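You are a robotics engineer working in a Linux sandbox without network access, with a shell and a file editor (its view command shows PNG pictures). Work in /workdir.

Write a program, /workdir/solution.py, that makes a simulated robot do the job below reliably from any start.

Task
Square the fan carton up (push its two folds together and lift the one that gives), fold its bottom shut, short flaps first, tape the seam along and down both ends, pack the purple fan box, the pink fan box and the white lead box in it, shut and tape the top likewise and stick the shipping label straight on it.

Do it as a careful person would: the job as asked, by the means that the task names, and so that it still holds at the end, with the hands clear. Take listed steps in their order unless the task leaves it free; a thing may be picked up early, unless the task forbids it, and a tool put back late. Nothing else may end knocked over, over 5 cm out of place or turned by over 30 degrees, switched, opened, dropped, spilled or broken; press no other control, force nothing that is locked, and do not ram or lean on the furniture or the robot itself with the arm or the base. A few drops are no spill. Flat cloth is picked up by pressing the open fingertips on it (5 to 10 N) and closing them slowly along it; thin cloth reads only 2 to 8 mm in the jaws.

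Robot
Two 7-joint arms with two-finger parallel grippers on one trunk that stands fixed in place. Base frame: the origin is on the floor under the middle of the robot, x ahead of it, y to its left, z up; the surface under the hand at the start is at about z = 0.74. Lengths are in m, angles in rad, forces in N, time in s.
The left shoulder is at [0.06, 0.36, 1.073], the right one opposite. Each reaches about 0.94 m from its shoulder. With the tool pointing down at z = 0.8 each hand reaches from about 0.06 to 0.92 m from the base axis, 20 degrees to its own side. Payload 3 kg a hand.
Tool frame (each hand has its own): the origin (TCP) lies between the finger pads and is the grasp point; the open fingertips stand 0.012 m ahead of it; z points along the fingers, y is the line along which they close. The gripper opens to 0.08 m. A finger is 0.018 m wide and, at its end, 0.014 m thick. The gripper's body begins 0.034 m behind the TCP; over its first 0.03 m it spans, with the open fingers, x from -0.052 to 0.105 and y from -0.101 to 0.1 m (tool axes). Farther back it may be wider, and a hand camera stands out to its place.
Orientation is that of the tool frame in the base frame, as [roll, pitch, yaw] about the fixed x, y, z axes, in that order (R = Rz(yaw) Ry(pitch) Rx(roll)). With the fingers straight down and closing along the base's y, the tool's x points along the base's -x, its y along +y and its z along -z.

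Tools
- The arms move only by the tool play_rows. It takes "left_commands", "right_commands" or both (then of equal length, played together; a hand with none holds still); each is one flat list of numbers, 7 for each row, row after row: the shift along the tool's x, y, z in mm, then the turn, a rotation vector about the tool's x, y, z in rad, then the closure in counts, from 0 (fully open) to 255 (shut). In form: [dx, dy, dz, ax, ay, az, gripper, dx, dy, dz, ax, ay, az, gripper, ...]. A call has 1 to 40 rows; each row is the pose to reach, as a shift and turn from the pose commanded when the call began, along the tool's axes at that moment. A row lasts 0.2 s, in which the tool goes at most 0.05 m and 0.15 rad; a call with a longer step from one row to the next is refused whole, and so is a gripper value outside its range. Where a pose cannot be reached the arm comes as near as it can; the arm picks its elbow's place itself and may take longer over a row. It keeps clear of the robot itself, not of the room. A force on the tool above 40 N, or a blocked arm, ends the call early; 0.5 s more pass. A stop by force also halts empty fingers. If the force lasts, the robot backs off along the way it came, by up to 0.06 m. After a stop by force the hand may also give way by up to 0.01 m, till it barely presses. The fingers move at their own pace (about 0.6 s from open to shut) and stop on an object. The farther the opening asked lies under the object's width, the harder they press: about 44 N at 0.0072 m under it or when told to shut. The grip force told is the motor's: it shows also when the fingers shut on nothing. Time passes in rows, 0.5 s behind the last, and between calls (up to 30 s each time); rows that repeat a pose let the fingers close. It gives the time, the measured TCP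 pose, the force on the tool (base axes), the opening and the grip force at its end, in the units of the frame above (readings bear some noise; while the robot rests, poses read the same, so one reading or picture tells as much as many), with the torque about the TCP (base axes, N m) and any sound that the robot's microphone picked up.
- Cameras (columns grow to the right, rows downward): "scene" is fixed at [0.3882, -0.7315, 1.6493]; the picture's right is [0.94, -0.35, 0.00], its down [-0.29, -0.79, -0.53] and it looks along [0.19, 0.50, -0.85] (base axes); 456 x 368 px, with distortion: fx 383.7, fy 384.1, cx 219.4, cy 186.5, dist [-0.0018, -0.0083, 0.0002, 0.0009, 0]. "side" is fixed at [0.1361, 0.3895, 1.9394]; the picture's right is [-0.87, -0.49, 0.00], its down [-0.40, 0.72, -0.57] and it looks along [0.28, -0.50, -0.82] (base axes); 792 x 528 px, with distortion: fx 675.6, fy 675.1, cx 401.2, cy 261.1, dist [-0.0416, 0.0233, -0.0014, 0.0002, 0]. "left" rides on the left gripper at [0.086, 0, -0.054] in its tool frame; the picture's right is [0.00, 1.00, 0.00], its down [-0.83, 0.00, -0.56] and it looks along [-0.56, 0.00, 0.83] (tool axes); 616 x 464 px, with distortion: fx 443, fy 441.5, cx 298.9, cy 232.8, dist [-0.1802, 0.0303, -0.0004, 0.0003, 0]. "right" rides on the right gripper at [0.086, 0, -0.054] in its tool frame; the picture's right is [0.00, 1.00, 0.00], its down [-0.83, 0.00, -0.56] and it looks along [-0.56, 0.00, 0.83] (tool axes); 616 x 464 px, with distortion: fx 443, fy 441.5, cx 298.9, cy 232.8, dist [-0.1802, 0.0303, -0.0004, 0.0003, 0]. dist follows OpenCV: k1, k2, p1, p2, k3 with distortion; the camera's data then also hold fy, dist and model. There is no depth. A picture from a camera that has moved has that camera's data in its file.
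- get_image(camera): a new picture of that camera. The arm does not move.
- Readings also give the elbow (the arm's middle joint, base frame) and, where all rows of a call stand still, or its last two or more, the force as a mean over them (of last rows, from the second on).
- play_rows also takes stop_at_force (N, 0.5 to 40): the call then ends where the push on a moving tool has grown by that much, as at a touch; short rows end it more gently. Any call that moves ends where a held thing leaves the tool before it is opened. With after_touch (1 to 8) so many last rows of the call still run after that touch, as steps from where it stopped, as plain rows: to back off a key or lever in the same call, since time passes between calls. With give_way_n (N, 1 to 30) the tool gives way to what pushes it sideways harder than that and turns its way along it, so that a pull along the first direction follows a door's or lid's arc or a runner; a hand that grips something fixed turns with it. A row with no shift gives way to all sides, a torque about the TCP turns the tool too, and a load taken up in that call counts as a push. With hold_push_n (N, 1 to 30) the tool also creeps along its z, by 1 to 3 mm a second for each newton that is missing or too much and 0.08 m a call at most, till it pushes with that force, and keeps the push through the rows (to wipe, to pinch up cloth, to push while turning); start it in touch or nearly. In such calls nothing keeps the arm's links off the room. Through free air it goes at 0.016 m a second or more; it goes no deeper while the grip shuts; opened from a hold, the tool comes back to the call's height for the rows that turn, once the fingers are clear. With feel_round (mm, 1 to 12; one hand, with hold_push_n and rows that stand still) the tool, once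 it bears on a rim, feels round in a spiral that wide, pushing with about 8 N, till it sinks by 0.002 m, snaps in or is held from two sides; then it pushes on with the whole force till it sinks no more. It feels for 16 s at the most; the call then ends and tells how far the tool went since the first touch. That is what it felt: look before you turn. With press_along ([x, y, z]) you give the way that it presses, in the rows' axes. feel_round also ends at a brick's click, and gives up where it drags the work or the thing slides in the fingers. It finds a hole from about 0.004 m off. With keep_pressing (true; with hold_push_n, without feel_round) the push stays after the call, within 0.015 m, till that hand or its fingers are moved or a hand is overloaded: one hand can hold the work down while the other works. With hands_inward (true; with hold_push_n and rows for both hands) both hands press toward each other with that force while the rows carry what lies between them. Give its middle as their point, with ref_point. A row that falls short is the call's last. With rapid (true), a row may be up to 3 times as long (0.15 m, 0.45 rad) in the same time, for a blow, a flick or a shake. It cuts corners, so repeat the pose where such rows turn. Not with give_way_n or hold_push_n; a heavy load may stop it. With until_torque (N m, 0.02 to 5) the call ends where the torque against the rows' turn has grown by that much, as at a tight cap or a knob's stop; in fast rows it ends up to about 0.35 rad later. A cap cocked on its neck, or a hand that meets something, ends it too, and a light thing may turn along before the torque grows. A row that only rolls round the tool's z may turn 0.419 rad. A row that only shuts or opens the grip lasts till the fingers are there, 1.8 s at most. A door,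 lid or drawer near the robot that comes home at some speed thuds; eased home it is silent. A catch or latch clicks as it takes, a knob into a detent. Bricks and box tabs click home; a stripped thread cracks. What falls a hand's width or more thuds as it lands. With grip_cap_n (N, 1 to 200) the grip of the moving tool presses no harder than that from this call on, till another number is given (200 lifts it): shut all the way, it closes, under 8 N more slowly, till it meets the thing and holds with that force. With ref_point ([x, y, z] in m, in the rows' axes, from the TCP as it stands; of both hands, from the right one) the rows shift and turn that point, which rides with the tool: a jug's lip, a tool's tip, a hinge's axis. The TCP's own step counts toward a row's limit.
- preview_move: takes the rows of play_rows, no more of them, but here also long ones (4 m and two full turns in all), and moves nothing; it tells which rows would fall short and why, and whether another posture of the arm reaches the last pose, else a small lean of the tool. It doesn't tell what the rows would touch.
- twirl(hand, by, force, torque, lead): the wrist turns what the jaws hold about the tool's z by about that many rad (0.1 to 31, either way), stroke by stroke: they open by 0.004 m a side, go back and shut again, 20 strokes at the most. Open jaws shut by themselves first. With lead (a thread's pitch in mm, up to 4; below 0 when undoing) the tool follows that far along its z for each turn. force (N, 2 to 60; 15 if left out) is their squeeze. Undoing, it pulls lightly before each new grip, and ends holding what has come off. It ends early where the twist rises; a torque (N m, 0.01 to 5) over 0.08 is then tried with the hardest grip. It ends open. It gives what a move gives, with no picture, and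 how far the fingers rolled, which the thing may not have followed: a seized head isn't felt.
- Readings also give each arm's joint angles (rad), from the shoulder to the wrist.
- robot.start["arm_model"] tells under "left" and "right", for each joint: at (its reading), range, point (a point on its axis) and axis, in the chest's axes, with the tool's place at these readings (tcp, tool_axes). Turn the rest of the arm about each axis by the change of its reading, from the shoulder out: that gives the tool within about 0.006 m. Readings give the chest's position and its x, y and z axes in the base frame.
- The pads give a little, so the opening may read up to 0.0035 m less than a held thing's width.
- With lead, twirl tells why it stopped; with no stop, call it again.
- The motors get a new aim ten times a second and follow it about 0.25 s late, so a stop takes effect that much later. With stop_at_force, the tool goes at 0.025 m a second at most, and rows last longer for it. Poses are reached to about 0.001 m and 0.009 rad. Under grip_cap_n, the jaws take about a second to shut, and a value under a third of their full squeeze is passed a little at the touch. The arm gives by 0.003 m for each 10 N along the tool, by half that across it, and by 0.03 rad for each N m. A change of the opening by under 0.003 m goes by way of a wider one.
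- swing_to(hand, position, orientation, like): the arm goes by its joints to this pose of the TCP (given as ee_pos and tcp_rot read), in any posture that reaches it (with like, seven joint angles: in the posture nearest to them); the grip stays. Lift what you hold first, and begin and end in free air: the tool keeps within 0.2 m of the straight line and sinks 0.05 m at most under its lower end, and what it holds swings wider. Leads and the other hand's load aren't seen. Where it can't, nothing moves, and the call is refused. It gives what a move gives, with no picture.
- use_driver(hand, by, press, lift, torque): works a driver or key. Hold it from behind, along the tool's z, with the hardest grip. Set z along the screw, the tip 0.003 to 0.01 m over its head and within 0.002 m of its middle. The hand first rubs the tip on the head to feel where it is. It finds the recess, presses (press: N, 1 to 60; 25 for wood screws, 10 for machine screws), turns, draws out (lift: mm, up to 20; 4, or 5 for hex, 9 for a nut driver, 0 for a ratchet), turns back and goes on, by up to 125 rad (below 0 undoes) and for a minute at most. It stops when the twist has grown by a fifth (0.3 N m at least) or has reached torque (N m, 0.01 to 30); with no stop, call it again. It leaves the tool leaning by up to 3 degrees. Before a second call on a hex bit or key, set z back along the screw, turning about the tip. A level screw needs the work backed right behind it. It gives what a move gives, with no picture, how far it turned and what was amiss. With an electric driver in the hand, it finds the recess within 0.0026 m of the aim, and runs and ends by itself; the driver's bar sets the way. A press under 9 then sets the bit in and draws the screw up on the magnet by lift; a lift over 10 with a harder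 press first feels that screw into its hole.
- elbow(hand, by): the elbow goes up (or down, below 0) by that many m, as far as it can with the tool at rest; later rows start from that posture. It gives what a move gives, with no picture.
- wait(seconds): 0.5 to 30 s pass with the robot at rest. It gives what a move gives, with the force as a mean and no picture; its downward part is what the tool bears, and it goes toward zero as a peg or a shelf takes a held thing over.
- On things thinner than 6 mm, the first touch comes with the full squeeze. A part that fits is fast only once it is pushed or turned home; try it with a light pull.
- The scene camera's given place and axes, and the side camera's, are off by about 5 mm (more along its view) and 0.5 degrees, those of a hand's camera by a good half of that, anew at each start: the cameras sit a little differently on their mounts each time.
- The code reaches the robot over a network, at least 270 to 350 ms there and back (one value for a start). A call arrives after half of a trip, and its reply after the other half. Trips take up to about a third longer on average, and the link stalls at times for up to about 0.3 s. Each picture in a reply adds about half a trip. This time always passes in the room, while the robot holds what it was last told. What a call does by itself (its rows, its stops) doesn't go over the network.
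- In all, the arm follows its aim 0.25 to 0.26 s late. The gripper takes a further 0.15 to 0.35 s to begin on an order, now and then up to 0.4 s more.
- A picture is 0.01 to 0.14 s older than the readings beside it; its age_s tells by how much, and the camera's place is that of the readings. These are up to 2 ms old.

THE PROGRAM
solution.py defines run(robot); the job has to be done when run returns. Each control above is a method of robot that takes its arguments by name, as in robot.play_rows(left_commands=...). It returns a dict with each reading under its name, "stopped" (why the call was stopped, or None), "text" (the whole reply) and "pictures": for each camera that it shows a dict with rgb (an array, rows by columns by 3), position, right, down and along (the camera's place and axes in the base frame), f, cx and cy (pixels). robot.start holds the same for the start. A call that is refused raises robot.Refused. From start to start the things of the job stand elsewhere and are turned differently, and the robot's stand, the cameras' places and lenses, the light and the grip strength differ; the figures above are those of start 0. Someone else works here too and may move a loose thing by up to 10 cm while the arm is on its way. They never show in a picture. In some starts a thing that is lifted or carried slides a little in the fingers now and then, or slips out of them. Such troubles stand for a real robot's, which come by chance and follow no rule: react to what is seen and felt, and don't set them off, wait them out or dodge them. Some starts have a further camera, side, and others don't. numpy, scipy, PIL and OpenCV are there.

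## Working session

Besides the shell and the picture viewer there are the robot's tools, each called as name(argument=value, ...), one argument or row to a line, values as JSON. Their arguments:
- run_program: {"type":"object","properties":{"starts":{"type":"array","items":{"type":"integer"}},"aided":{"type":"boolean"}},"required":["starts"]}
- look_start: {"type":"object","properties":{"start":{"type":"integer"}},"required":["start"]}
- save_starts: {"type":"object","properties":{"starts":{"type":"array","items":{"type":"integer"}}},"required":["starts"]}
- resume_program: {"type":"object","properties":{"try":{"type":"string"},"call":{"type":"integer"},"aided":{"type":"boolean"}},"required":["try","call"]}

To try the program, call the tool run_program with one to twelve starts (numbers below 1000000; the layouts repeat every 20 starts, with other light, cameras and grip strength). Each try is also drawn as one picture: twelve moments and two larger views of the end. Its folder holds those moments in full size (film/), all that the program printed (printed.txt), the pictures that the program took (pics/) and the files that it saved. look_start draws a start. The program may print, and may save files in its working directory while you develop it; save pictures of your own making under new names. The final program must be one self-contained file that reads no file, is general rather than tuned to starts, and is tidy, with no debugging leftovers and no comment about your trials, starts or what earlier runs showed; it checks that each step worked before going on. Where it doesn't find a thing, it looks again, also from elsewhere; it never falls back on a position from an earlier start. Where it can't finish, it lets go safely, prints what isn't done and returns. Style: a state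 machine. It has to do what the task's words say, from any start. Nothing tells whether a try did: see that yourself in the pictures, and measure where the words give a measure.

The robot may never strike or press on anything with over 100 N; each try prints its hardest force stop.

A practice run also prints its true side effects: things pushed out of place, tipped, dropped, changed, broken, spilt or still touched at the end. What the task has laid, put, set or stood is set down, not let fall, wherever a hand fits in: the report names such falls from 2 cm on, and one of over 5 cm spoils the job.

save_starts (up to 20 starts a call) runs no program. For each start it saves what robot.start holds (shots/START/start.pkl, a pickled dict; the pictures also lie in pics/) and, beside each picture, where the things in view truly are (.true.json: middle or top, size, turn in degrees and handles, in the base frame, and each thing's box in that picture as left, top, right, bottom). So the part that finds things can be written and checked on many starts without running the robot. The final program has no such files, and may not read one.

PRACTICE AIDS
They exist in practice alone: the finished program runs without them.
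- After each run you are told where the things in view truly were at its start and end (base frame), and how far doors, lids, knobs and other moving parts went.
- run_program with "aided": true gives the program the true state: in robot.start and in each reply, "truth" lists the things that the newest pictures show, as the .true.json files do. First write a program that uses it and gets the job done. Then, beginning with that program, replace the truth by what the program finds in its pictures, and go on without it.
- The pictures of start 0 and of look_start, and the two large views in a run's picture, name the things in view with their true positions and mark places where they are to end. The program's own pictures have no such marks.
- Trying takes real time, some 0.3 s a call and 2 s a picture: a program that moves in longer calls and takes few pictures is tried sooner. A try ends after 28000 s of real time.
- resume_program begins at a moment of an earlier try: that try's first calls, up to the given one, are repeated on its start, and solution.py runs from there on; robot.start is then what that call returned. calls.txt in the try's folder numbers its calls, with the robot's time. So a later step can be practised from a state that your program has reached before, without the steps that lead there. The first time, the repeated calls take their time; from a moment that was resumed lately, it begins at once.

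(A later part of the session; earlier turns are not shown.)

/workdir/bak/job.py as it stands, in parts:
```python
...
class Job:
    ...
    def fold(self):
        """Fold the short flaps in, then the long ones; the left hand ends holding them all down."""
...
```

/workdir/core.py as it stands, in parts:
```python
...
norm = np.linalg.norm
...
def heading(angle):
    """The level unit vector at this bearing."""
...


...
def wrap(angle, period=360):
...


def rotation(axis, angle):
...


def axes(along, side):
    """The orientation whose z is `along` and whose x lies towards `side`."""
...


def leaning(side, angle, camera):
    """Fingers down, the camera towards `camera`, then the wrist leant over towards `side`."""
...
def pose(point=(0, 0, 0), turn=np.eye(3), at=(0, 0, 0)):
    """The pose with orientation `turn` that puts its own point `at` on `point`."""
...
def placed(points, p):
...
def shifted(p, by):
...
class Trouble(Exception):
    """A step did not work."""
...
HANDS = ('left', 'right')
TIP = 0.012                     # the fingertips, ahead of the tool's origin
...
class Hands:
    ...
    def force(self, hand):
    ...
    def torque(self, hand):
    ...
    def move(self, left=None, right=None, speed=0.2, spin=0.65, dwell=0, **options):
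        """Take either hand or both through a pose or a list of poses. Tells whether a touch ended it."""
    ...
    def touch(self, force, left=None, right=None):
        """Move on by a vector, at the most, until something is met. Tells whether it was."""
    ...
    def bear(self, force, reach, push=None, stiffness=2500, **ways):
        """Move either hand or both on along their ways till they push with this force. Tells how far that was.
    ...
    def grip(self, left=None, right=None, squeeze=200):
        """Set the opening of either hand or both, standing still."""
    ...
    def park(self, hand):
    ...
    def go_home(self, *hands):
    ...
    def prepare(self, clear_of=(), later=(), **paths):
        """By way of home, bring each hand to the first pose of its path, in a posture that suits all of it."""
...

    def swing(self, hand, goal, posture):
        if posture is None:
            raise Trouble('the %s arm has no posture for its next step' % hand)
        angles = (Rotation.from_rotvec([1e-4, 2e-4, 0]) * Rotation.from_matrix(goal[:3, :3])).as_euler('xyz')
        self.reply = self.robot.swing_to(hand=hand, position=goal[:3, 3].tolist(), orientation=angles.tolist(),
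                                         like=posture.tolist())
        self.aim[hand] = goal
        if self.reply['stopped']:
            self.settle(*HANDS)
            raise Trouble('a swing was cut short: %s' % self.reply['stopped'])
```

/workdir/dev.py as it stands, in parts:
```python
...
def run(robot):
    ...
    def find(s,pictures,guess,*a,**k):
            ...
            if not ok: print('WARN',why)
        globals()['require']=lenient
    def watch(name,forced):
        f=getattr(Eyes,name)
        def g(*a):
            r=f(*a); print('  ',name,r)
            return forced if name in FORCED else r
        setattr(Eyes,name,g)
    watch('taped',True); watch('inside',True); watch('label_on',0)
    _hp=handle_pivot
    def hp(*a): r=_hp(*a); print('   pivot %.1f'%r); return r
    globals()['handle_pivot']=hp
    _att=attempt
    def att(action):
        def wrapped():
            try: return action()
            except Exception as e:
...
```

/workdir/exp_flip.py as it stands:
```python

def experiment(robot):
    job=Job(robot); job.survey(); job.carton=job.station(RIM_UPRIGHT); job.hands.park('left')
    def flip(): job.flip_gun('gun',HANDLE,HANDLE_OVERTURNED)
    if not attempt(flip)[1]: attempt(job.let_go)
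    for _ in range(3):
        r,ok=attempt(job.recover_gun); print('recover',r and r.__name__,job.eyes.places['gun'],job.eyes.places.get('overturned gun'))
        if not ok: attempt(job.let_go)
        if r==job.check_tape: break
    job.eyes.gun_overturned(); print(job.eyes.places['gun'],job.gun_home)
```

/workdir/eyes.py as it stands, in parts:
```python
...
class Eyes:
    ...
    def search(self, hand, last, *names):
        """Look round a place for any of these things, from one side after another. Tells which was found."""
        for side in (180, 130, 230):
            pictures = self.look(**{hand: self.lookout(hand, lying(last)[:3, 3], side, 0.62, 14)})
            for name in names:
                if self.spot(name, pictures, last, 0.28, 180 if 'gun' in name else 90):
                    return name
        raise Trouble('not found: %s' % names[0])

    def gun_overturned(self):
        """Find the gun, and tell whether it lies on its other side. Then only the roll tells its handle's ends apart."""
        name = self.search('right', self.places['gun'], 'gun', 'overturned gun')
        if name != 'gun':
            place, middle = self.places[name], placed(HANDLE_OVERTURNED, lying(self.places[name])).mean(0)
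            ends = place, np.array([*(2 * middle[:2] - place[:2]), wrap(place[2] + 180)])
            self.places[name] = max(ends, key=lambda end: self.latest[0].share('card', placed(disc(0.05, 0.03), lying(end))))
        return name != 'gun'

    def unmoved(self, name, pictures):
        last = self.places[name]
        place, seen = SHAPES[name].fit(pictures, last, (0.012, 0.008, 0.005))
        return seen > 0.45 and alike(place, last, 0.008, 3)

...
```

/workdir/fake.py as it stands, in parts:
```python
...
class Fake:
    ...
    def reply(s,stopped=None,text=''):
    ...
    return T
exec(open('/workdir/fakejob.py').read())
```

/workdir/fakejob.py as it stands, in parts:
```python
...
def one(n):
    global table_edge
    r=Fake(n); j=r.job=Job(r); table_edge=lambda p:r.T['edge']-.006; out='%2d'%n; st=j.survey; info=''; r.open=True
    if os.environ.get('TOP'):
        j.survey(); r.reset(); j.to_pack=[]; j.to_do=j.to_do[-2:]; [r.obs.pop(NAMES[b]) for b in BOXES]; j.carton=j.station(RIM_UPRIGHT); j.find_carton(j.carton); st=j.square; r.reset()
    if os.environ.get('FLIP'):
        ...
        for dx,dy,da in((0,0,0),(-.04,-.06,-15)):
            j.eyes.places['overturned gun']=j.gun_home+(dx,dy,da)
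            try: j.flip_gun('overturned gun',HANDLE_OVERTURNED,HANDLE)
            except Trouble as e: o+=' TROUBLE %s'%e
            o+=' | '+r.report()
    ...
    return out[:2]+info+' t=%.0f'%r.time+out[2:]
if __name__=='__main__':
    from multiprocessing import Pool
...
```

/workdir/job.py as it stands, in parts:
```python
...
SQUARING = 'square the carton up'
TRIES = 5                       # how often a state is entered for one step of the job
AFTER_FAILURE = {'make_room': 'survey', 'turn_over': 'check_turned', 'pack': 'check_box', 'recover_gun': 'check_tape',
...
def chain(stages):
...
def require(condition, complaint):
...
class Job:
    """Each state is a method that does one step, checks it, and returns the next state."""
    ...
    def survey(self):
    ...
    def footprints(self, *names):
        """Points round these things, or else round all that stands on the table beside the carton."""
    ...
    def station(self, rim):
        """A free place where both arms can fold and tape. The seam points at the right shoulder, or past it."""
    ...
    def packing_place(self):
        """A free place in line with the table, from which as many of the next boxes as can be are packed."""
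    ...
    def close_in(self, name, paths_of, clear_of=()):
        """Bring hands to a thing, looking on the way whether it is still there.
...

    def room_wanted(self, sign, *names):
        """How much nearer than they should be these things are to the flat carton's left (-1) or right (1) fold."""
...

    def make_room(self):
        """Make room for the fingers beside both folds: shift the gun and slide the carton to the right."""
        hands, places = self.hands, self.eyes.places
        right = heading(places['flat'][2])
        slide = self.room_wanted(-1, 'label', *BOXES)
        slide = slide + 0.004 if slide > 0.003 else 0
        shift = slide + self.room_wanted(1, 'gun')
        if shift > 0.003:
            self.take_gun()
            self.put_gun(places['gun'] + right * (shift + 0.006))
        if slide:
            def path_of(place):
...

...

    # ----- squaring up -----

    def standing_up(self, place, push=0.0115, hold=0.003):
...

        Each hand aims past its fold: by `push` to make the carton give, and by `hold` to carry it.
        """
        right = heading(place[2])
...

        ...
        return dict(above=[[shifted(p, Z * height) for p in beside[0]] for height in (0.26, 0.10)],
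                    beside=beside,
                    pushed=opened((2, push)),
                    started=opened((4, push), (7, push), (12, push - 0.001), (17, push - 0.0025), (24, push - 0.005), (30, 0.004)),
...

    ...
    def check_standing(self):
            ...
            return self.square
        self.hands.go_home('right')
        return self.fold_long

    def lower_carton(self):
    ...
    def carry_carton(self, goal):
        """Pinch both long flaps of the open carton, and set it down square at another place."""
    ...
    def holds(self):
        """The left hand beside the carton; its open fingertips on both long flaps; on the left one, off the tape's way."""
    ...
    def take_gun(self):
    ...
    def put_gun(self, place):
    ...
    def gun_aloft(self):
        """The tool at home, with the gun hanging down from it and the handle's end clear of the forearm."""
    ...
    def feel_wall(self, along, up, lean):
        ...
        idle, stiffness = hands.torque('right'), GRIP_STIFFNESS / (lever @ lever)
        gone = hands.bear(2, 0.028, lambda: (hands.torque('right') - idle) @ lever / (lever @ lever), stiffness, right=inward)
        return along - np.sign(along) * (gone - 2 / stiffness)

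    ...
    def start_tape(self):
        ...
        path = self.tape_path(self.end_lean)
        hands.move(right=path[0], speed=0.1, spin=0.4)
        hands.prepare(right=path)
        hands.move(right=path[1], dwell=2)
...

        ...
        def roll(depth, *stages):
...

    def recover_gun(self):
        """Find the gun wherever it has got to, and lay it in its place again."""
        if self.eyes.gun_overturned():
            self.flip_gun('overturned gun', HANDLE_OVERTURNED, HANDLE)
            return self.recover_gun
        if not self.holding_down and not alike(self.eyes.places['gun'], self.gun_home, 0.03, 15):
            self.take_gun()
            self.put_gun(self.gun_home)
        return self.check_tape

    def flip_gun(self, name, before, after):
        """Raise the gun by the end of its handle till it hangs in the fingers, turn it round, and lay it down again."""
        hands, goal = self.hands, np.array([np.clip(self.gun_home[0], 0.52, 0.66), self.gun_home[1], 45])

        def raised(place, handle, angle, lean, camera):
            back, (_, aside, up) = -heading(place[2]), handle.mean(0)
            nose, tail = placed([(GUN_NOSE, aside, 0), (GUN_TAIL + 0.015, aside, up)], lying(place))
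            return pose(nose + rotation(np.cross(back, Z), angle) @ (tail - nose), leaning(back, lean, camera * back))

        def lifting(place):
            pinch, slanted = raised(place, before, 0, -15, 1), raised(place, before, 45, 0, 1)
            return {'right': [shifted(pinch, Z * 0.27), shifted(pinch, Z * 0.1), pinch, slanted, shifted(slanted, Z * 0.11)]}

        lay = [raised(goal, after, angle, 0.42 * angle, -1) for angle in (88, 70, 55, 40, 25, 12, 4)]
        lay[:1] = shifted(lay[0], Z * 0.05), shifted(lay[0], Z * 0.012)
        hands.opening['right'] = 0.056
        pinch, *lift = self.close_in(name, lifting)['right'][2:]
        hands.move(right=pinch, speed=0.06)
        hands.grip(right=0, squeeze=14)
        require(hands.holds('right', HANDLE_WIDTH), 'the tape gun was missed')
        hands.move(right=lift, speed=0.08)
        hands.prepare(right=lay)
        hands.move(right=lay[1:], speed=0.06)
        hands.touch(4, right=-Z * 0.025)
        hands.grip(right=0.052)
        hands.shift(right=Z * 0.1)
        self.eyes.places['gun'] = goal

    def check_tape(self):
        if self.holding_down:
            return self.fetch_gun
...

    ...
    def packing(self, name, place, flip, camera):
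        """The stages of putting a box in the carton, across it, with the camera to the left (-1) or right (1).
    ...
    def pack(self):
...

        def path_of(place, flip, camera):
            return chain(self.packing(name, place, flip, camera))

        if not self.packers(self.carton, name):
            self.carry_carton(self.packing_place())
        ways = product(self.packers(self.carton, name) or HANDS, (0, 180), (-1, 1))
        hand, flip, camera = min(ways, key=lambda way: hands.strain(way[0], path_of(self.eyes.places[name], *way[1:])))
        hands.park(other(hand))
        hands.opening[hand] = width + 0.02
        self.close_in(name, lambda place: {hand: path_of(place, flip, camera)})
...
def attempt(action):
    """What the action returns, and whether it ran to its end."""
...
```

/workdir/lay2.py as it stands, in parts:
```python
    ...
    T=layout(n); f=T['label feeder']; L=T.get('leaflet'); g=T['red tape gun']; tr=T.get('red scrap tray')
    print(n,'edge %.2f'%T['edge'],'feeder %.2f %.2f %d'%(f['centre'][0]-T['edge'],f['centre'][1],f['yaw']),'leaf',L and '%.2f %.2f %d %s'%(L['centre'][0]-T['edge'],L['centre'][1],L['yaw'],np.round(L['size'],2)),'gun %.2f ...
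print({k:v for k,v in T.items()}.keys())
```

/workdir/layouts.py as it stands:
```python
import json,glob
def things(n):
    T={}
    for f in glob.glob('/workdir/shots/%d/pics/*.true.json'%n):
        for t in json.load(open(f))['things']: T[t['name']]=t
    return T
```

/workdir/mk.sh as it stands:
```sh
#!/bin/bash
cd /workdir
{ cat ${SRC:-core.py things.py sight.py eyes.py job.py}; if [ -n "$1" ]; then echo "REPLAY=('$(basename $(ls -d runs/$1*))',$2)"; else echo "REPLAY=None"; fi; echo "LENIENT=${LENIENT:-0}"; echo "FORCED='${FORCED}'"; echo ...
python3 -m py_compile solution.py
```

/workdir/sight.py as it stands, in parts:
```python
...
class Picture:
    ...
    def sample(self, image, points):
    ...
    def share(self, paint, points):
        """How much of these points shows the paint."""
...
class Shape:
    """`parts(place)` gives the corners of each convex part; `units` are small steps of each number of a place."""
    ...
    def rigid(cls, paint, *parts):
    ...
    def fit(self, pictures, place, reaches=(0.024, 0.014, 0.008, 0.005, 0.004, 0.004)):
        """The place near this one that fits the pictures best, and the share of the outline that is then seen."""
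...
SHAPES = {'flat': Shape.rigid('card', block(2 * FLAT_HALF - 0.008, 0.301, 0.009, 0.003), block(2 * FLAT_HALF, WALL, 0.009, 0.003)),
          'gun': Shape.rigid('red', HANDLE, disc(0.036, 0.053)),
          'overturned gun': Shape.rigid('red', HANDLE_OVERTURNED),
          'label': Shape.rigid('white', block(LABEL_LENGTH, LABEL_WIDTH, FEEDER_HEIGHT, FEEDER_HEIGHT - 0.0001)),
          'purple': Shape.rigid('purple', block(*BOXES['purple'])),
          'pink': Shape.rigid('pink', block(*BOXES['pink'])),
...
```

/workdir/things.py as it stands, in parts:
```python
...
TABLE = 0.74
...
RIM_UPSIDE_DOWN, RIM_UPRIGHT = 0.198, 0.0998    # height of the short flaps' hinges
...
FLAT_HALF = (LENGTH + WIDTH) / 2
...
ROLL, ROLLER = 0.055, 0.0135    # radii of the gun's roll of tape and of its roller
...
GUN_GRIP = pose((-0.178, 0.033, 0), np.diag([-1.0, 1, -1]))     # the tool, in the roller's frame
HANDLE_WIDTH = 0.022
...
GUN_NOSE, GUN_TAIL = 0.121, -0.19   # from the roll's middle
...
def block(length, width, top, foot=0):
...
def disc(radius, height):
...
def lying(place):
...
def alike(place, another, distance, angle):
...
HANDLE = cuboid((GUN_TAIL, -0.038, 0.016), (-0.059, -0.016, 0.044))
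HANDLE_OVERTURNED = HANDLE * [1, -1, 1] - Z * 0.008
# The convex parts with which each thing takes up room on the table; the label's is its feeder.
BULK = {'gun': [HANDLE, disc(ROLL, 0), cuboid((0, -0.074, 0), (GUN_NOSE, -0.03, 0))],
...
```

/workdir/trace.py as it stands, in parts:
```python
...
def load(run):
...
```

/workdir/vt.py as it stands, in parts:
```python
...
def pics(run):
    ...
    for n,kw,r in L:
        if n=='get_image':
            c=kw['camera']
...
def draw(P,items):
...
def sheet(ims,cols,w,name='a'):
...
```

```bash
cd /workdir && cat > t_pivot.py <<'E'
import sys,numpy as np
from trace import load
from scipy.spatial.transform import Rotation as R
for run in sys.argv[1:]:
    d,L=load(run); src=open(d+'/solution.py').read().split('\n'); o=run; prev=None
    for i,(n,kw,r) in enumerate(L):
        if not isinstance(r,dict) or n!='play_rows': continue
        w=[x[0] for x in kw.get('where',[])]
        g=[t for t in r.get('truth',[]) if t['name']=='red tape gun']
        if 'feel_wall' in w and len(w)>1:
            line=src[kw['where'][0][1]-1]
            if 'hands.move' in line and g:
                M=R.from_euler('xyz',r['right_tcp_rot']).as_matrix(); v=M.T@(np.array(g[0]['centre'])-r['right_ee_pos'])*1000
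                o+=' | %d %s %s'%(i,w[1][:3],v.round(1)[[0,1]])
            prev=(r['right_force'],r['right_moment'])
        elif prev is not None:
            o+=' F%s'%np.round(prev[0]).astype(int); prev=None
    print(o)
E
python3 t_pivot.py 050_start{27,29,31,35,37,38,41,44,47,58}
```

```text
050_start27 | 108 sta [-34.3  17.5] F[ 1  2 -4] | 129 end [-34.4  17.5] F[-2 -1 -5] | 340 sta [-34.6  17. ] F[ 2  2 -4] | 361 end [-34.8  17.7] F[-2 -3 -3]
050_start29 | 136 sta [-33.9  17.5] F[ 3  1 -4] | 157 end [-34.9  17.2] F[-14  -4   6] | 230 sta [-33.6  17.8] F[ 3  1 -5] | 249 end [-34.3  17.5] F[-4 -1 -4]
050_start31 | 123 sta [-33.8  17.2] F[ 2  2 -5] | 143 end [-34.8  17.2] F[-3 -1 -3] | 375 sta [-34.3  17.2] F[ 3  0 -5] | 396 end [-34.5  17.4] F[-18  -8   7]
050_start35 | 207 sta [-33.9  17. ] F[ 2  1 -4] | 229 end [-34.2  17. ] F[-3 -2 -4] | 442 sta [-34.9  16.8] F[ 1  2 -5] | 463 end [-34.8  17.2] F[-8 -9  2]
050_start37 | 122 sta [-34.4  17. ] F[ 2  0 -5] | 145 end [-35.5  17.4] F[-3 -1 -3] | 378 sta [-33.7  17.5] F[ 2  0 -4] | 398 end [-34.3  17. ] F[-3 -1 -3]
050_start38 | 122 sta [-36.5  16.7] F[ 2  2 -4] | 142 end [-37.   17.6] F[-2 -1 -3] | 367 sta [-36.4  17.1] F[ 3  1 -4] | 385 end [-36.8  17.5] F[-2 -1 -4]
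050_start41 | 133 sta [-35.   17.6] F[ 1  2 -5] | 154 end [-36.4  18. ] F[-1 -4 -4] | 365 sta [-35.4  17.2] F[ 1  1 -4] | 384 end [-35.9  17.5] F[ -3 -11   2]
050_start44 | 125 sta [-32.4  17.3] F[ 2  2 -5] | 146 end [-33.1  17.3] F[-9 -7  3] | 429 sta [-32.7  17. ] F[ 1  3 -5] | 448 end [-33.3  17.6] F[-1 -3 -4]
050_start47 | 108 sta [-34.6  17.2] F[ 0  2 -4] | 130 end [-35.1  16.6] F[-1 -2 -3] | 343 sta [-34.8  17.1] F[ 1  2 -4] | 362 end [-35.7  17.5] F[-2 -2 -3]
050_start58 | 135 sta [-35.2  17.7] F[ 3  0 -4] | 157 end [-35.7  17.3] F[-4 -2 -3] | 400 sta [-34.4  17.5] F[ 1  1 -4] | 420 end [-34.7  16.8] F[-9 -6  1]
```

```bash
cd /workdir && export OMP_NUM_THREADS=1 OPENBLAS_NUM_THREADS=1 && cat > t_handle.py <<'E'
exec(open('vt.py').read())
BARE=block(0.118,0.023,0.033,0.005)
sh=Shape.rigid('red',BARE); ims=[]
for run,calls,left in(('050_start6',(36,48,50),.018),('050_start29',(282,302,304),0)):
    d,L=load(run); idx=[i for i,(n,kw,r) in enumerate(L) if n=='get_image' and kw['camera'] in HANDS]; P=dict(zip(idx,pics(run)))
    for c in calls:
        g=[t for t in L[c][2]['truth'] if t['name']=='red tape gun'][0]; a=g['yaw']
        t=np.array([*(np.array(g['centre'])-.096*heading(a)+left*heading(a+90))[:2],a])
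        pl,s=sh.find([P[c]],t+[.03,.02,20],0.2,90); pg,sg=SHAPES['gun'].find([P[c]],t,.28,180)
        e=(pl[:2]-t[:2])@np.column_stack([heading(a),heading(a+90)])[:2]*1000
        sc=[P[c].share('card',placed(disc(0.045,0.04)+X*.131,lying(pl+[0,0,f]))) for f in(0,180)]
        ax=[P[c].share('card',placed(np.linspace((.1,0,.09),(.16,0,.09),13),lying(pl+[0,0,f]))) for f in(0,180)]
        print(run,c,g['tilt'],'err',e,wrap(pl[2]-a,180).round(1),'sure %.2f'%s,'gun %.2f'%sg,'disc',np.round(sc,2).tolist(),'axis',np.round(ax,2).tolist(),'unmoved %.2f'%sh.fit([P[c]],pl,(0.012, 0.008, 0.005))[1])
        ims.append(draw(P[c],[(sh,pl)]))
sheet(ims,3,600)
E
python3 t_handle.py
```

```text
Traceback (most recent call last):
  File "/workdir/t_handle.py", line 7, in <module>
    g=[t for t in L[c][2]['truth'] if t['name']=='red tape gun'][0]; a=g['yaw']
      ~~~~~~~~~~~~~~~~~~~~~~~~~~~~~~~~~~~~~~~~~~~~~~~~~~~~~~~~~~^^^
IndexError: list index out of range
```

```bash
cd /workdir && export OMP_NUM_THREADS=1 OPENBLAS_NUM_THREADS=1 && sed -i "s/g=\[t for t in L\[c\]\[2\]\['truth'\] if t\['name'\]=='red tape gun'\]\[0\]/g=[t for e in L[:c+1] if isinstance(e[2],dict) for t in e[2].get('truth',[]) if t['name']=='red tape gun'][-1]/" t_handle.py && python3 t_handle.py
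```

```text
050_start6 36 176 err [-2.8 -3.4] 0.0 sure 0.76 gun 0.00 disc [0.02, 0.02] axis [0.02, 0.02] unmoved 0.63
050_start6 48 176 err [ 8.4 -0.2] -0.1 sure 0.93 gun 0.39 disc [0.04, 0.01] axis [0.02, 0.01] unmoved 1.00
050_start6 50 176 err [ 5.4 -0.2] -0.1 sure 0.91 gun 0.52 disc [0.0, 0.01] axis [0.0, 0.02] unmoved 0.94
050_start29 282 90 err [5.8 1.7] 3.6 sure 0.76 gun 0.45 disc [0.36, 0.02] axis [0.7, 0.02] unmoved 0.50
050_start29 302 90 err [ 7.  -0.5] -5.2 sure 0.56 gun 0.00 disc [0.45, 0.01] axis [0.79, 0.0] unmoved 0.49
050_start29 304 90 err [-11.6  -0.8] -5.5 sure 0.65 gun 0.44 disc [0.83, 0.0] axis [0.97, 0.0] unmoved 0.56
```

```bash
cd /workdir && export OMP_NUM_THREADS=1 OPENBLAS_NUM_THREADS=1 && grep -n "'tape'" core.py things.py sight.py eyes.py job.py | cut -c1-150; cat > t_roll.py <<'E'
exec(open('vt.py').read())
for run in ('050_start27','050_start29','050_start31','050_start35','050_start37','050_start38','050_start41','050_start44','050_start47','050_start54','050_start58','050_start6'):
    d,L=load(run); L=L[:14]; import trace
    globals()['load']=lambda r:(d,L)
    P=[p for p in pics(run) if p.cam=='right'][0]; globals()['load']=trace.load
    T={t['name']:t for e in L if isinstance(e[2],dict) for t in e[2].get('truth',[])}; g=T['red tape gun']; a=g['yaw']; c=np.array(g['centre'])+.035*heading(a)+.009*heading(a+90)
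    ring=P.sample(P.tone,np.array([disc(.046,0)+[c[0],c[1],TABLE+.055]]))[0]
    f=T['fan carton']; card=P.sample(P.tone,np.array([disc(.03,0)+[*f['centre'][:2],TABLE+.01]]))[0]
    print(run,'roll',np.nanmedian(ring,0).round(2).tolist(),'card',np.nanmedian(card,0).round(2).tolist())
E
python3 t_roll.py | sed 's/0000[0-9]*//g; s/9999[0-9]*//g'
```

```text
sight.py:11:PAINTS = {'card': (0.34, -0.46, 0.29), 'tape': (0.46, -0.66, 0.19), 'red': (1.0, -0.08, 0.42),
050_start27 roll [0.44, -0.6, -0.44] card [0.23, -0.31, -0.17]Traceback (most recent call last):
  File "/workdir/t_roll.py", line 6, in <module>
    T={t['name']:t for e in L if isinstance(e[2],dict) for t in e[2].get('truth',[])}; g=T['red tape gun']; a=g['yaw']; c=np.array(g['centre'])+.035*heading(a)+.009*heading(a+90)
                                                                                         ~^^^^^^^^^^^^^^^^
KeyError: 'red tape gun'
```

```bash
cd /workdir && export OMP_NUM_THREADS=1 OPENBLAS_NUM_THREADS=1 && sed -i "s/T={t\['name'\]:t for e in L if isinstance(e\[2\],dict) for t in e\[2\].get('truth',\[\])}/T={t['name']:t for e in load(run)[1][:40][::-1] if isinstance(e[2],dict) for t in e[2].get('truth',[])}/" t_roll.py && python3 t_roll.py 2>&1| sed 's/0000[0-9]*//g; s/9999[0-9]*//g'
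```

```text
050_start27 roll [0.44, -0.6, -0.44] card [0.23, -0.31, -0.17]
050_start29 roll [0.46, -0.6, -0.34] card [0.25, -0.33, -0.15]
050_start31 roll [0.46, -0.72, -0.34] card [0.25, -0.33, -0.07]
050_start35 roll [0.46, -0.73, -0.34] card [0.25, -0.33, -0.2]
050_start37 roll [0.46, -0.66, -0.36] card [0.27, -0.31, -0.15]
Traceback (most recent call last):
  File "/workdir/t_roll.py", line 6, in <module>
    T={t['name']:t for e in load(run)[1][:40][::-1] if isinstance(e[2],dict) for t in e[2].get('truth',[])}; g=T['red tape gun']; a=g['yaw']; c=np.array(g['centre'])+.035*heading(a)+.009*heading(a+90)
                                                                                                               ~^^^^^^^^^^^^^^^^
KeyError: 'red tape gun'
```

```bash
cd /workdir && export OMP_NUM_THREADS=1 OPENBLAS_NUM_THREADS=1 && python3 - <<'E'
s=open('t_handle.py').read()
s=s.replace("P[c].share('card',placed(disc(0.045,0.04)+X*.131,lying(pl+[0,0,f])))","P[c].share('tape',placed(np.linspace((.131,-.085,.05),(.131,.03,.05),24),lying(pl+[0,0,f])))")
s=s.replace("ax=[P[c].share('card',placed(np.linspace((.1,0,.09),(.16,0,.09),13),lying(pl+[0,0,f]))) for f in(0,180)]","ax=[P[c].share(f,placed(np.linspace((.1,0,.07),(.16,0,.07),13),lying(pl))) for f in('tape','card','table')]; print(np.nanmedian(P[c].sample(P[c].tone,np.array([placed(np.linspace((.1,0,.07),(.16,0,.07),13),lying(pl))]))[0],0).round(2).tolist())")
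open('t_handle.py','w').write(s)
E
python3 t_handle.py | sed 's/0000[0-9]*//g; s/9999[0-9]*//g'
```

```text
[0.01, -0.0, -0.15]
050_start6 36 176 err [-2.8 -3.4] 0.0 sure 0.76 gun 0.00 disc [0.13, 0.0] axis [0.0, 0.02, 1.0] unmoved 0.63
[0.02, -0.00, 0.00]
050_start6 48 176 err [ 8.4 -0.2] -0.1 sure 0.93 gun 0.39 disc [0.13, 0.0] axis [0.0, 0.02, 1.0] unmoved 1.00
[nan, 0.0, 0.0]
050_start6 50 176 err [ 5.4 -0.2] -0.1 sure 0.91 gun 0.52 disc [0.0, 0.0] axis [0.0, 0.0, 0.0] unmoved 0.94
[0.44, -0.68, -0.28]
050_start29 282 90 err [5.8 1.7] 3.6 sure 0.76 gun 0.45 disc [0.43, 0.0] axis [0.81, 0.72, 0.0] unmoved 0.50
[0.44, -0.66, -0.43]
050_start29 302 90 err [ 7.  -0.5] -5.2 sure 0.56 gun 0.00 disc [0.46, 0.0] axis [0.84, 0.76, 0.0] unmoved 0.49
[0.43, -0.6, -0.74]
050_start29 304 90 err [-11.6  -0.8] -5.5 sure 0.65 gun 0.44 disc [0.62, 0.0] axis [0.94, 0.93, 0.0] unmoved 0.56/workdir/t_handle.py:12: RuntimeWarning: All-NaN slice encountered
  ax=[P[c].share(f,placed(np.linspace((.1,0,.07),(.16,0,.07),13),lying(pl))) for f in('tape','card','table')]; print(np.nanmedian(P[c].sample(P[c].tone,np.array([placed(np.linspace((.1,0,.07),(.16,0,.07),13),lying(pl))]))[0],0).round(2).tolist())
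```

```bash
cd /workdir && cat > t_moved.py <<'E'
import sys,glob,os,numpy as np
from trace import load
for d in sorted(sum([glob.glob('runs/%s*'%a) for a in sys.argv[1:]],[])):
    try: _,L=load(os.path.basename(d)+'/..'*0)
    except Exception as e: continue
    last={}; near={}
    for i,(n,kw,r) in enumerate(L):
        if not isinstance(r,dict): continue
        for k,(c,j) in last.items():
            if 'left_ee_pos' in r: near[k]=min(near.get(k,9),*[np.linalg.norm(np.array(r[h+'_ee_pos'])-c) for h in('left','right')])
        for t in r.get('truth',[]):
            k=t['name']
            if k in('purple fan box','pink fan box','white lead box','red tape gun','label feeder','fan carton','leaflet','red scrap tray','new impeller','broken impeller'):
                c=np.array(t['centre'])
                if k in last and np.linalg.norm(c-last[k][0])>.012 and near.get(k,9)>(.25 if k=='fan carton' else .09) and abs(c[2]-last[k][0][2])<.003 and c[2]<.783: print(os.path.basename(d),k,last[k][1],i,((c-last[k][0])*1000).round(),'near %.2f'%near.get(k,9),[w[0] for w in kw.get('where',[])][-2:])
                if k not in last or np.linalg.norm(c-last[k][0])>.002: near[k]=9
                last[k]=(c,i)
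E
timeout 550 python3 t_moved.py 048 049 050
```

```text
048_start23 white lead box 579 580 [-17.  73.   0.] near 0.10 ['carry_clamped', 'face_feeder']
```

```bash
cd /workdir && cat > edit51.py <<'E'
import re
def sub(f,a,b,n=1):
    s=open(f).read(); assert s.count(a)==n,(f,a,s.count(a)); open(f,'w').write(s.replace(a,b))
def between(f,a,b,new):
    s=open(f).read(); i=s.index(a); j=s.index(b,i); open(f,'w').write(s[:i]+new+s[j:])
if __name__=='__main__':
    between('core.py',"    def swing(self, hand, goal, posture):","        angles = (Rot",'''    def swing(self, hand, goal, posture):
        """Go to a pose and posture by the joints; in two halves, if the robot finds no way in one."""
        if posture is None:
            raise Trouble('the %s arm has no posture for its next step' % hand)
        try:
            self._swing(hand, goal, posture)
        except self.robot.Refused:
            half_way = (posture + self.reply[hand + '_joint angles']) / 2
            (place,), (turn,), _, _ = self.arms[hand].chain(half_way[None])
            self._swing(hand, pose(place, turn), half_way)
            self._swing(hand, goal, posture)

    def _swing(self, hand, goal, posture):
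''')
    sub('things.py',"HANDLE_OVERTURNED = HANDLE * [1, -1, 1] - Z * 0.008\n","BARE_HANDLE = block(0.118, 0.023, 0.033, 0.005)     # what shows of it when the gun lies wrongly\nHANDLE_TO_ROLL = 0.131          # from the middle of that\n")
    sub('sight.py',"'overturned gun': Shape.rigid('red', HANDLE_OVERTURNED),","'handle': Shape.rigid('red', BARE_HANDLE),")
    sub('eyes.py',"180 if 'gun' in name else 90","180 if name == 'gun' else 90")
    between('eyes.py',"    def gun_overturned(self):","    def unmoved(",'''    def gun_attitude(self):
        """Find the gun, and tell how it lies. Unless it is upright, only the roll tells its handle's ends apart."""
        def tape(place, start, end):
            return self.latest[0].share('tape', placed(np.linspace(start, end, 24) + X * HANDLE_TO_ROLL, lying(place)))

        if self.search('right', self.places['gun'], 'gun', 'handle') == 'gun':
            return 'upright'
        ends = self.places['handle'], self.places['handle'] + Z * 180
        self.places['handle'] = max(ends, key=lambda end: tape(end, (0, -0.085, 0.05), (0, 0.03, 0.05)))
        return 'on edge' if tape(self.places['handle'], (-0.03, 0, 0.07), (0.03, 0, 0.07)) > 0.4 else 'overturned'

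''')
    between('job.py',"    def room_wanted(self","    # ----- squaring up",'''    def make_room(self):
        """Shift the gun, if it leaves the hand no room beside the flat carton's right fold."""
        places = self.eyes.places
        out, along = (self.footprints('gun') - places['flat'][:2]).dot(lying(places['flat'])[:2, :2]).T
        shift = (np.interp(abs(along), [0.11, 0.12, 0.16, 0.17], [0.031, 0.012, 0.012, -1]) + FLAT_HALF - out).max()
        if shift > 0.003:
            self.take_gun()
            self.put_gun(places['gun'] + heading(places['flat'][2]) * (shift + 0.006))
        return self.stand_up

''')
    sub('job.py',"""        Each hand aims past its fold: by `push` to make the carton give, and by `hold` to carry it.
""","""        The left hand comes down over the carton and steps off it, which shoves aside a box that is in its way.
        Each hand aims past its fold: by `push` to make the carton give, and by `hold` to carry it.
""")
    sub('job.py',"""                    beside=beside,
""","""                    beside=[(shifted(beside[0][0], Z * 0.018 + right * inside), shifted(beside[0][1], Z * 0.018))
                            for inside in (0.022, -0.002)] + beside,
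""")
    sub('job.py',"""        gone = hands.bear(2, 0.028, lambda: (hands.torque('right') - idle) @ lever / (lever @ lever), stiffness, right=inward)
""","""
        def push():
            \"\"\"The torque tells a small push best; but there is none if the roller sticks.\"\"\"
            return max((hands.torque('right') - idle) @ lever / (lever @ lever), -hands.force('right') @ inward - 2)

        gone = hands.bear(2, 0.028, push, stiffness, right=inward)
""")
    sub('job.py',"""        hands.move(right=path[0], speed=0.1, spin=0.4)
""","""        hands.go_home('right')
        hands.move(right=path[0], speed=0.1, spin=0.4)
""")
    between('job.py',"    def recover_gun(self):","    def check_tape(self):",'''    def recover_gun(self):
        """Find the gun wherever it has got to, and lay it in its place again."""
        attitude = self.eyes.gun_attitude()
        if attitude != 'upright':
            {'on edge': self.topple_gun, 'overturned': self.flip_gun}[attitude]()
            return self.recover_gun
        if not self.holding_down and not alike(self.eyes.places['gun'], self.gun_home, 0.03, 15):
            self.take_gun()
            self.put_gun(self.gun_home)
        return self.check_tape

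    def topple_gun(self):
        """Tip the gun off its edge, by the top of its roll."""
        place = self.eyes.places['handle']
        turn = axes(-Z, heading(180 + wrap(place[2], 180)))
        stroke = [pose(placed((HANDLE_TO_ROLL, aside, up), lying(place)), turn, (0, 0, TIP))
                  for aside, up in ((-0.065, 0.2), (-0.065, 0.09), (0.02, 0.1), (0.02, 0.2))]
        self.hands.opening['right'] = 0
        self.hands.prepare(right=stroke)
        self.hands.move(right=stroke[1:], speed=0.06)

    def flip_gun(self):
        """Raise the gun by the end of its handle till it hangs in the fingers, turn it round, and lay it down again."""
        hands, goal = self.hands, (np.clip(self.gun_home[0] - 0.074, 0.445, 0.585), self.gun_home[1] - 0.112, 45)

        def raised(place, height, angle, lean, camera):
            """The hand on the handle's end, which lay at this height before the gun was raised on its nose."""
            back = -heading(place[2])
            nose, tail = placed([(GUN_NOSE, 0, 0), (GUN_TAIL + 0.017, 0, height)] + X * HANDLE_TO_ROLL, lying(place))
            return pose(nose + rotation(np.cross(back, Z), angle) @ (tail - nose), leaning(back, lean, camera * back))

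        def lifting(place):
            pinch, slanted = raised(place, 0.02, 0, -15, 1), raised(place, 0.02, 45, 0, 1)
            return {'right': [shifted(pinch, Z * 0.27), shifted(pinch, Z * 0.1), pinch, slanted, shifted(slanted, Z * 0.11)]}

        lay = [raised(goal, 0.03, angle, 0.42 * angle, -1) for angle in (88, 70, 55, 40, 25, 12, 4)]
        lay[:1] = shifted(lay[0], Z * 0.05), shifted(lay[0], Z * 0.012)
        hands.opening['right'] = 0.056
        pinch, *lift = self.close_in('handle', lifting)['right'][2:]
        hands.move(right=pinch, speed=0.06)
        hands.grip(right=0, squeeze=14)
        require(hands.holds('right', HANDLE_WIDTH), 'the tape gun was missed')
        self.eyes.places['gun'] = self.gun_home
        hands.move(right=lift, speed=0.08)
        hands.prepare(right=lay)
        hands.move(right=lay[1:], speed=0.06)
        hands.touch(4, right=-Z * 0.025)
        hands.grip(right=0.052)
        hands.shift(right=Z * 0.1)

''')
    sub('job.py',"""        def path_of(place, flip, camera):
            return chain(self.packing(name, place, flip, camera))

        if not self.packers(self.carton, name):
            self.carry_carton(self.packing_place())
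        ways = product(self.packers(self.carton, name) or HANDS, (0, 180), (-1, 1))
""","""        def path_of(place, flip, camera):
            require(self.packers(self.carton, name) or not packers, 'the %s box is no longer within easy reach' % name)
            return chain(self.packing(name, place, flip, camera))

        if not self.packers(self.carton, name):
            self.carry_carton(self.packing_place())
        packers = self.packers(self.carton, name)
        ways = product(packers or HANDS, (0, 180), (-1, 1))
""")
    sub('job.py',"TRIES = 5 ","TRIES = 6 ")
E
python3 edit51.py && python3 - <<'E'
from edit51 import sub
sub('fakejob.py',"""            j.eyes.places['overturned gun']=j.gun_home+(dx,dy,da)
            try: j.flip_gun('overturned gun',HANDLE_OVERTURNED,HANDLE)
""","""            j.eyes.places['handle']=j.gun_home+(dx-.13,dy,da)
            try: j.topple_gun(); j.flip_gun()
""")
E
cat > exp_drop.py <<'E'
def experiment(robot):
    job=Job(robot); hands=job.hands; job.survey(); job.carton=job.station(RIM_UPRIGHT); hands.park('left')
    def on_edge():
        job.take_gun(); side=heading(270)
        def at(up,lean): return pose((job.gun_home[0]+.17,job.gun_home[1]+.06,TABLE+ROLLER+up),rotation(side,lean)@axes(side,-Z))@GUN_GRIP
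        hands.go_home('right'); hands.move(right=job.gun_aloft(),speed=.1,spin=.4)
        hands.prepare(right=[at(.12,50),at(.002,66),shifted(at(0,66),side*.06)]); hands.move(right=at(.002,66),speed=.06)
        job.put_down=None; hands.grip(right=.045); hands.shift(right=side*.05,speed=.05); hands.shift(right=Z*.2)
    def drop(h):
        def dropping():
            job.take_gun(); hands.shift(right=Z*h); job.put_down=None; hands.grip(right=.0225,squeeze=3); hands.grip(right=.05)
        return dropping
    for make in (on_edge,drop(.12),on_edge,drop(.07)):
        print('---',make.__name__); attempt(make); attempt(job.let_go)
        for _ in range(4):
            r,ok=attempt(job.recover_gun); t=robot.truth.get('red tape gun',{}); print('recover',r and r.__name__,job.eyes.places.get('handle'),t.get('centre'),t.get('yaw'),t.get('tilt'))
            if not ok: attempt(job.let_go)
            if r==job.check_tape: break
    print(job.eyes.gun_attitude(),job.eyes.places['gun'],job.gun_home)
E
sed -i "s/watch('taped',True);/watch('gun_attitude',0); watch('taped',True);/" dev.py
export OMP_NUM_THREADS=1 OPENBLAS_NUM_THREADS=1; (FLIP=1 timeout 200 python3 fake.py 0 1 6 9 17 19; END=run_tape timeout 300 python3 fake.py 14 15 19 1) 2>&1 | cut -c1-250
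```

```text
 0 |  | 
 1 | rJ 0.000 j4@clo163; rC -0.018 wall:link5@fli596 | rE -0.003 [ 0.21 -0.51  0.86]@clo163; rJ 0.000 j4@clo163
 6 |  | rC 0.007 wall:h2@top574
 9 |  | 
17 |  | 
19 | rJ 0.060 j4@clo163 | 
14 sta:0.38,-0.25,221 squ:0.43,-0.18,221 L-66 t=282
     fold_short: AA 0.018 l:h/knob@fol342
15 sta:0.48,-0.25,221 squ:0.53,-0.16,202 L-60 t=282
     stand_up: lC -0.010 white:h76@pla241
19 sta:0.38,-0.24,221 squ:0.43,-0.17,223 L-66 t=306
     stand_up: rJ 0.015 j2@pla241
     fold_short: AA 0.018 l:h/knob@fol342
 1 sta:0.38,-0.17,221 squ:0.43,-0.06,234 L-66 t=305
     fold_short: AA 0.018 l:h/knob@fol342
     fold_long: AA 0.020 l:wr/f7@fol374
```

```bash
cd /workdir && for f in core things sight eyes job; do cp $f.py bak/${f}_051.py; done; EXP=exp_drop.py ./mk.sh
```

```text
(no output)
```

run_program(
  starts=[100,105,108,109,112,113,114,119,115,103,102,106],
  aided=true,
)

```text
start 100: the program ran to its end; ended at 1288 s after 542 calls; force stops 1, the hardest at 40 N; side effects: none; picture: runs/051_start100/film.png
truly, at the start (base frame, m): fan carton middle [0.548, -0.27, 0.742], turned -90.0 degrees; purple fan box middle [0.485, -0.012, 0.778], turned -90.0 degrees; fan carton inside top [0.503, -0.27, 0.843], turned -90.0 degrees; pink fan box middle [0.553, 0.087, 0.778], turned 94.0 degrees; white lead box middle [0.498, -0.091, 0.76], turned -89.0 degrees; shipping label middle [0.668, -0.04, 0.815], turned -90.0 degrees; label feeder middle [0.694, -0.04, 0.777], turned -90.0 degrees; fan carton back wall middle [0.548, -0.47, 0.753], turned to 178.0 degrees (shut 90.0, open 0.0); fan carton back bottom flap middle [0.447, -0.47, 0.753], turned to 0.0 degrees (shut 90.0, open 0.0); fan carton right bottom flap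 middle [0.451, -0.49, 0.745], turned to -0.0 degrees (shut 90.0, open 0.0); fan carton right wall middle [0.548, -0.49, 0.745], turned to 2.0 degrees (shut 90.0, open 0.0); fan carton back top flap middle [0.649, -0.47, 0.753], turned to 0.0 degrees (shut 90.0, open 0.0); fan carton front bottom flap middle [0.447, -0.27, 0.742], turned to 0.0 degrees (shut 90.0, open 0.0); fan carton left bottom flap middle [0.451, -0.25, 0.749], turned to 0.0 degrees (shut 90.0, open 0.0); fan carton left wall middle [0.548, -0.25, 0.749], turned to 2.0 degrees (shut 90.0, open 0.0); red scrap tray middle [0.648, 0.275, 0.755], turned -90.0 degrees
truly, at the end (base frame, m): fan carton middle [0.497, -0.166, 0.792], turned 17.0 degrees; purple fan box middle [0.616, -0.235, 0.785], turned 18.0 degrees; fan carton inside top [0.528, -0.263, 0.748], turned 17.0 degrees; pink fan box middle [0.447, -0.287, 0.785], turned 16.0 degrees; white lead box middle [0.531, -0.262, 0.765], turned 19.0 degrees; shipping label middle [0.506, -0.22, 0.845], turned -72.0 degrees; fan carton back top flap middle [0.549, -0.31, 0.844], turned to 89.3 degrees (shut 90.0, open 0.0); fan carton left top flap middle [0.463, -0.282, 0.839], turned to 89.8 degrees (shut 90.0, open 0.0); fan carton front top flap middle [0.513, -0.214, 0.843], turned to 90.0 degrees (shut 90.0, open 0.0); fan carton right top flap middle [0.599, -0.242, 0.839], turned to 89.8 degrees (shut 90.0, open 0.0); fan carton back wall middle [0.564, -0.358, 0.792], turned to 91.9 degrees (shut 90.0, open 0.0); fan carton left wall middle [0.415, -0.299, 0.792], turned to 88.1 degrees (shut 90.0, open 0.0)
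truly, parts that move: fan carton back wall turns from 90 (shut) to 0 (open) degrees: 178 at the start, 45 to 178 on the way, 91.9 at the end; fan carton back bottom flap turns from 90 (shut) to 0 (open) degrees: 0 at the start, -17.5 to 90.2 on the way, 90 at the end; fan carton right bottom flap turns from 90 (shut) to 0 (open) degrees: -0 at the start, -0.3 to 95.4 on the way, 89.8 at the end; fan carton right wall turns from 90 (shut) to 0 (open) degrees: 2 at the start, 2 to 135 on the way, 88.1 at the end; fan carton back top flap turns from 90 (shut) to 0 (open) degrees: 0 at the start, -17.7 to 90.2 on the way, 89.3 at the end; fan carton front bottom flap turns from 90 (shut) to 0 (open) degrees: 0 at the start, -0.5 to 90.2 on the way, 90 at the end; fan carton left bottom flap turns from 90 (shut) to 0 (open) degrees: 0 at the start, 0 to 96.4 on the way, 89.8 at the end; fan carton left wall turns from 90 (shut) to 0 (open) degrees: 2 at the start, 2 to 135 on the way, 88.1 at the end
#124    pivot -1.2
#188    taped True
#234    inside True
#272    inside True
#294    inside True
#363    pivot -1.4
#380   run_tape failed: a move was cut short: stopped in row 8 (left hand): the force on the tool passed its limit at 40 N (the readings are from after the stop); the commanded pose is now the measured one
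#398    gun_attitude upright
#415    pivot -1.0
#487    taped True
#542    label_on 1.4762917914050604
#542 All done.

start 105: the program ran to its end; ended at 1304 s after 551 calls; force stops 1, the hardest at 40 N; side effects: none; picture: runs/051_start105/film.png
truly, at the start (base frame, m): fan carton middle [0.448, -0.17, 0.742], turned -90.0 degrees; purple fan box middle [0.385, 0.088, 0.778], turned -90.0 degrees; fan carton inside top [0.403, -0.17, 0.843], turned -90.0 degrees; pink fan box middle [0.342, 0.25, 0.778], turned -66.0 degrees; white lead box middle [0.398, 0.009, 0.76], turned -89.0 degrees; shipping label middle [0.568, 0.06, 0.815], turned -90.0 degrees; fan carton back wall middle [0.448, -0.37, 0.753], turned to 178.0 degrees (shut 90.0, open 0.0); fan carton back top flap middle [0.549, -0.37, 0.753], turned to 0.0 degrees (shut 90.0, open 0.0); fan carton back bottom flap middle [0.347, -0.37, 0.753], turned to 0.0 degrees (shut 90.0, open 0.0); fan carton left wall middle [0.448, -0.15, 0.749], turned to 2.0 degrees (shut 90.0, open 0.0); fan carton front top flap middle [0.549, -0.17, 0.742], turned to 0.0 degrees (shut 90.0, open 0.0); fan carton left top flap middle [0.545, -0.15, 0.749], turned to 0.0 degrees (shut 90.0, open 0.0); fan carton front bottom flap middle [0.347, -0.17, 0.742], turned to 0.0 degrees (shut 90.0, open 0.0); fan carton left bottom flap middle [0.351, -0.15, 0.749], turned to 0.0 degrees (shut 90.0, open 0.0); label feeder middle [0.594, 0.06, 0.777], turned -90.0 degrees; red scrap tray middle [0.548, 0.375, 0.755], turned -90.0 degrees
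truly, at the end (base frame, m): fan carton middle [0.456, -0.073, 0.792], turned 0.0 degrees; purple fan box middle [0.546, -0.171, 0.785], turned -177.0 degrees; fan carton inside top [0.455, -0.174, 0.748], turned 0.0 degrees; pink fan box middle [0.369, -0.176, 0.785], turned 1.0 degrees; white lead box middle [0.457, -0.173, 0.763], turned 1.0 degrees; shipping label middle [0.45, -0.123, 0.845], turned -91.0 degrees; fan carton back top flap middle [0.46, -0.226, 0.844], turned to 89.2 degrees (shut 90.0, open 0.0); fan carton front top flap middle [0.455, -0.123, 0.843], turned to 89.9 degrees (shut 90.0, open 0.0); fan carton left top flap middle [0.387, -0.173, 0.839], turned to 89.8 degrees (shut 90.0, open 0.0); fan carton right top flap middle [0.529, -0.176, 0.839], turned to 89.8 degrees (shut 90.0, open 0.0); fan carton back wall middle [0.46, -0.276, 0.792], turned to 91.6 degrees (shut 90.0, open 0.0); fan carton left wall middle [0.336, -0.174, 0.792], turned to 88.4 degrees (shut 90.0, open 0.0)
truly, parts that move: fan carton back wall turns from 90 (shut) to 0 (open) degrees: 178 at the start, 45 to 178 on the way, 91.6 at the end; fan carton back top flap turns from 90 (shut) to 0 (open) degrees: 0 at the start, -16.3 to 90.2 on the way, 89.2 at the end; fan carton back bottom flap turns from 90 (shut) to 0 (open) degrees: 0 at the start, -19.5 to 90.2 on the way, 90 at the end; fan carton left wall turns from 90 (shut) to 0 (open) degrees: 2 at the start, 2 to 135 on the way, 88.4 at the end; fan carton front top flap turns from 90 (shut) to 0 (open) degrees: 0 at the start, -1.4 to 90.2 on the way, 89.9 at the end; fan carton left top flap turns from 90 (shut) to 0 (open) degrees: 0 at the start, -0.2 to 97.2 on the way, 89.8 at the end; fan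 carton front bottom flap turns from 90 (shut) to 0 (open) degrees: 0 at the start, 0 to 90.2 on the way, 90 at the end; fan carton left bottom flap turns from 90 (shut) to 0 (open) degrees: 0 at the start, 0 to 95.4 on the way, 89.8 at the end
#109    pivot -0.9
#181    taped True
#227    inside True
#257    inside True
#295    inside True
#362    pivot -1.2
#377   run_tape failed: a move was cut short: stopped in row 8 (left hand): the force on the tool passed its limit at 40 N (the readings are from after the stop); the commanded pose is now the measured one
#395    gun_attitude upright
#412    pivot -0.8
#482    taped True
#551    label_on 0.24142917350954463
#551 All done.

start 108: the program ran to its end; ended at 1183 s after 492 calls; force stops 0; side effects: none; picture: runs/051_start108/film.png
truly, at the start (base frame, m): fan carton middle [0.419, -0.13, 0.742], turned -81.0 degrees; purple fan box middle [0.369, 0.127, 0.778], turned -91.0 degrees; fan carton inside top [0.375, -0.137, 0.843], turned -81.0 degrees; pink fan box middle [0.464, 0.256, 0.778], turned 61.0 degrees; white lead box middle [0.411, 0.046, 0.76], turned -81.0 degrees; shipping label middle [0.631, 0.094, 0.815], turned -115.0 degrees; fan carton back top flap middle [0.549, -0.313, 0.753], turned to 0.0 degrees (shut 90.0, open 0.0); fan carton back wall middle [0.449, -0.328, 0.753], turned to 178.0 degrees (shut 90.0, open 0.0); leaflet middle [0.806, -0.284, 0.873], turned -90.0 degrees; fan carton front top flap middle [0.519, -0.115, 0.742], turned to 0.0 degrees (shut 90.0, open 0.0); fan carton left top flap middle [0.512, -0.096, 0.749], turned to 0.0 degrees (shut 90.0, open 0.0); label feeder middle [0.654, 0.083, 0.777], turned -115.0 degrees; fan carton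 back bottom flap middle [0.349, -0.343, 0.753], turned to 0.0 degrees (shut 90.0, open 0.0); red scrap tray middle [0.548, 0.425, 0.755], turned -90.0 degrees; red tape gun middle [0.438, -0.546, 0.769], turned 15.0 degrees; fan carton left wall middle [0.416, -0.111, 0.749], turned to 2.0 degrees (shut 90.0, open 0.0)
truly, at the end (base frame, m): fan carton middle [0.455, -0.017, 0.792], turned 0.0 degrees; purple fan box middle [0.547, -0.115, 0.785], turned 2.0 degrees; fan carton inside top [0.454, -0.119, 0.748], turned 0.0 degrees; pink fan box middle [0.368, -0.12, 0.785], turned 2.0 degrees; white lead box middle [0.457, -0.116, 0.763], turned 2.0 degrees; shipping label middle [0.45, -0.07, 0.845], turned -92.0 degrees; fan carton back top flap middle [0.461, -0.17, 0.843], turned to 89.6 degrees (shut 90.0, open 0.0); fan carton front top flap middle [0.455, -0.068, 0.843], turned to 90.0 degrees (shut 90.0, open 0.0); fan carton left top flap middle [0.386, -0.117, 0.839], turned to 89.8 degrees (shut 90.0, open 0.0); fan carton right top flap middle [0.529, -0.121, 0.839], turned to 89.8 degrees (shut 90.0, open 0.0); fan carton back wall middle [0.46, -0.221, 0.792], turned to 91.9 degrees (shut 90.0, open 0.0); fan carton left wall middle [0.336, -0.118, 0.792], turned to 88.1 degrees (shut 90.0, open 0.0)
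truly, parts that move: fan carton back top flap turns from 90 (shut) to 0 (open) degrees: 0 at the start, -18.2 to 90.2 on the way, 89.6 at the end; fan carton back wall turns from 90 (shut) to 0 (open) degrees: 178 at the start, 45 to 178 on the way, 91.9 at the end; fan carton front top flap turns from 90 (shut) to 0 (open) degrees: 0 at the start, -1.2 to 90.2 on the way, 90 at the end; fan carton left top flap turns from 90 (shut) to 0 (open) degrees: 0 at the start, 0 to 95 on the way, 89.8 at the end; fan carton back bottom flap turns from 90 (shut) to 0 (open) degrees: 0 at the start, -16.1 to 90.2 on the way, 90 at the end; fan carton left wall turns from 90 (shut) to 0 (open) degrees: 2 at the start, 2 to 135 on the way, 88.1 at the end; fan carton right wall turns from 90 (shut) to 0 (open) degrees: 2 at the start, 2 to 135 on the way, 88.1 at the end; fan carton right top flap turns from 90 (shut) to 0 (open) degrees: -0 at the start, -0 to 96.1 on the way, 89.8 at the end
#121    pivot -0.1
#190    taped True
#236    inside True
#266    inside True
#288    inside True
#355    pivot -0.5
#423    taped True
#492    label_on -0.33344401072091046
#492 All done.

start 109: the program ran to its end; ended at 510 s after 220 calls; force stops 0; side effects: none; picture: runs/051_start109/film.png
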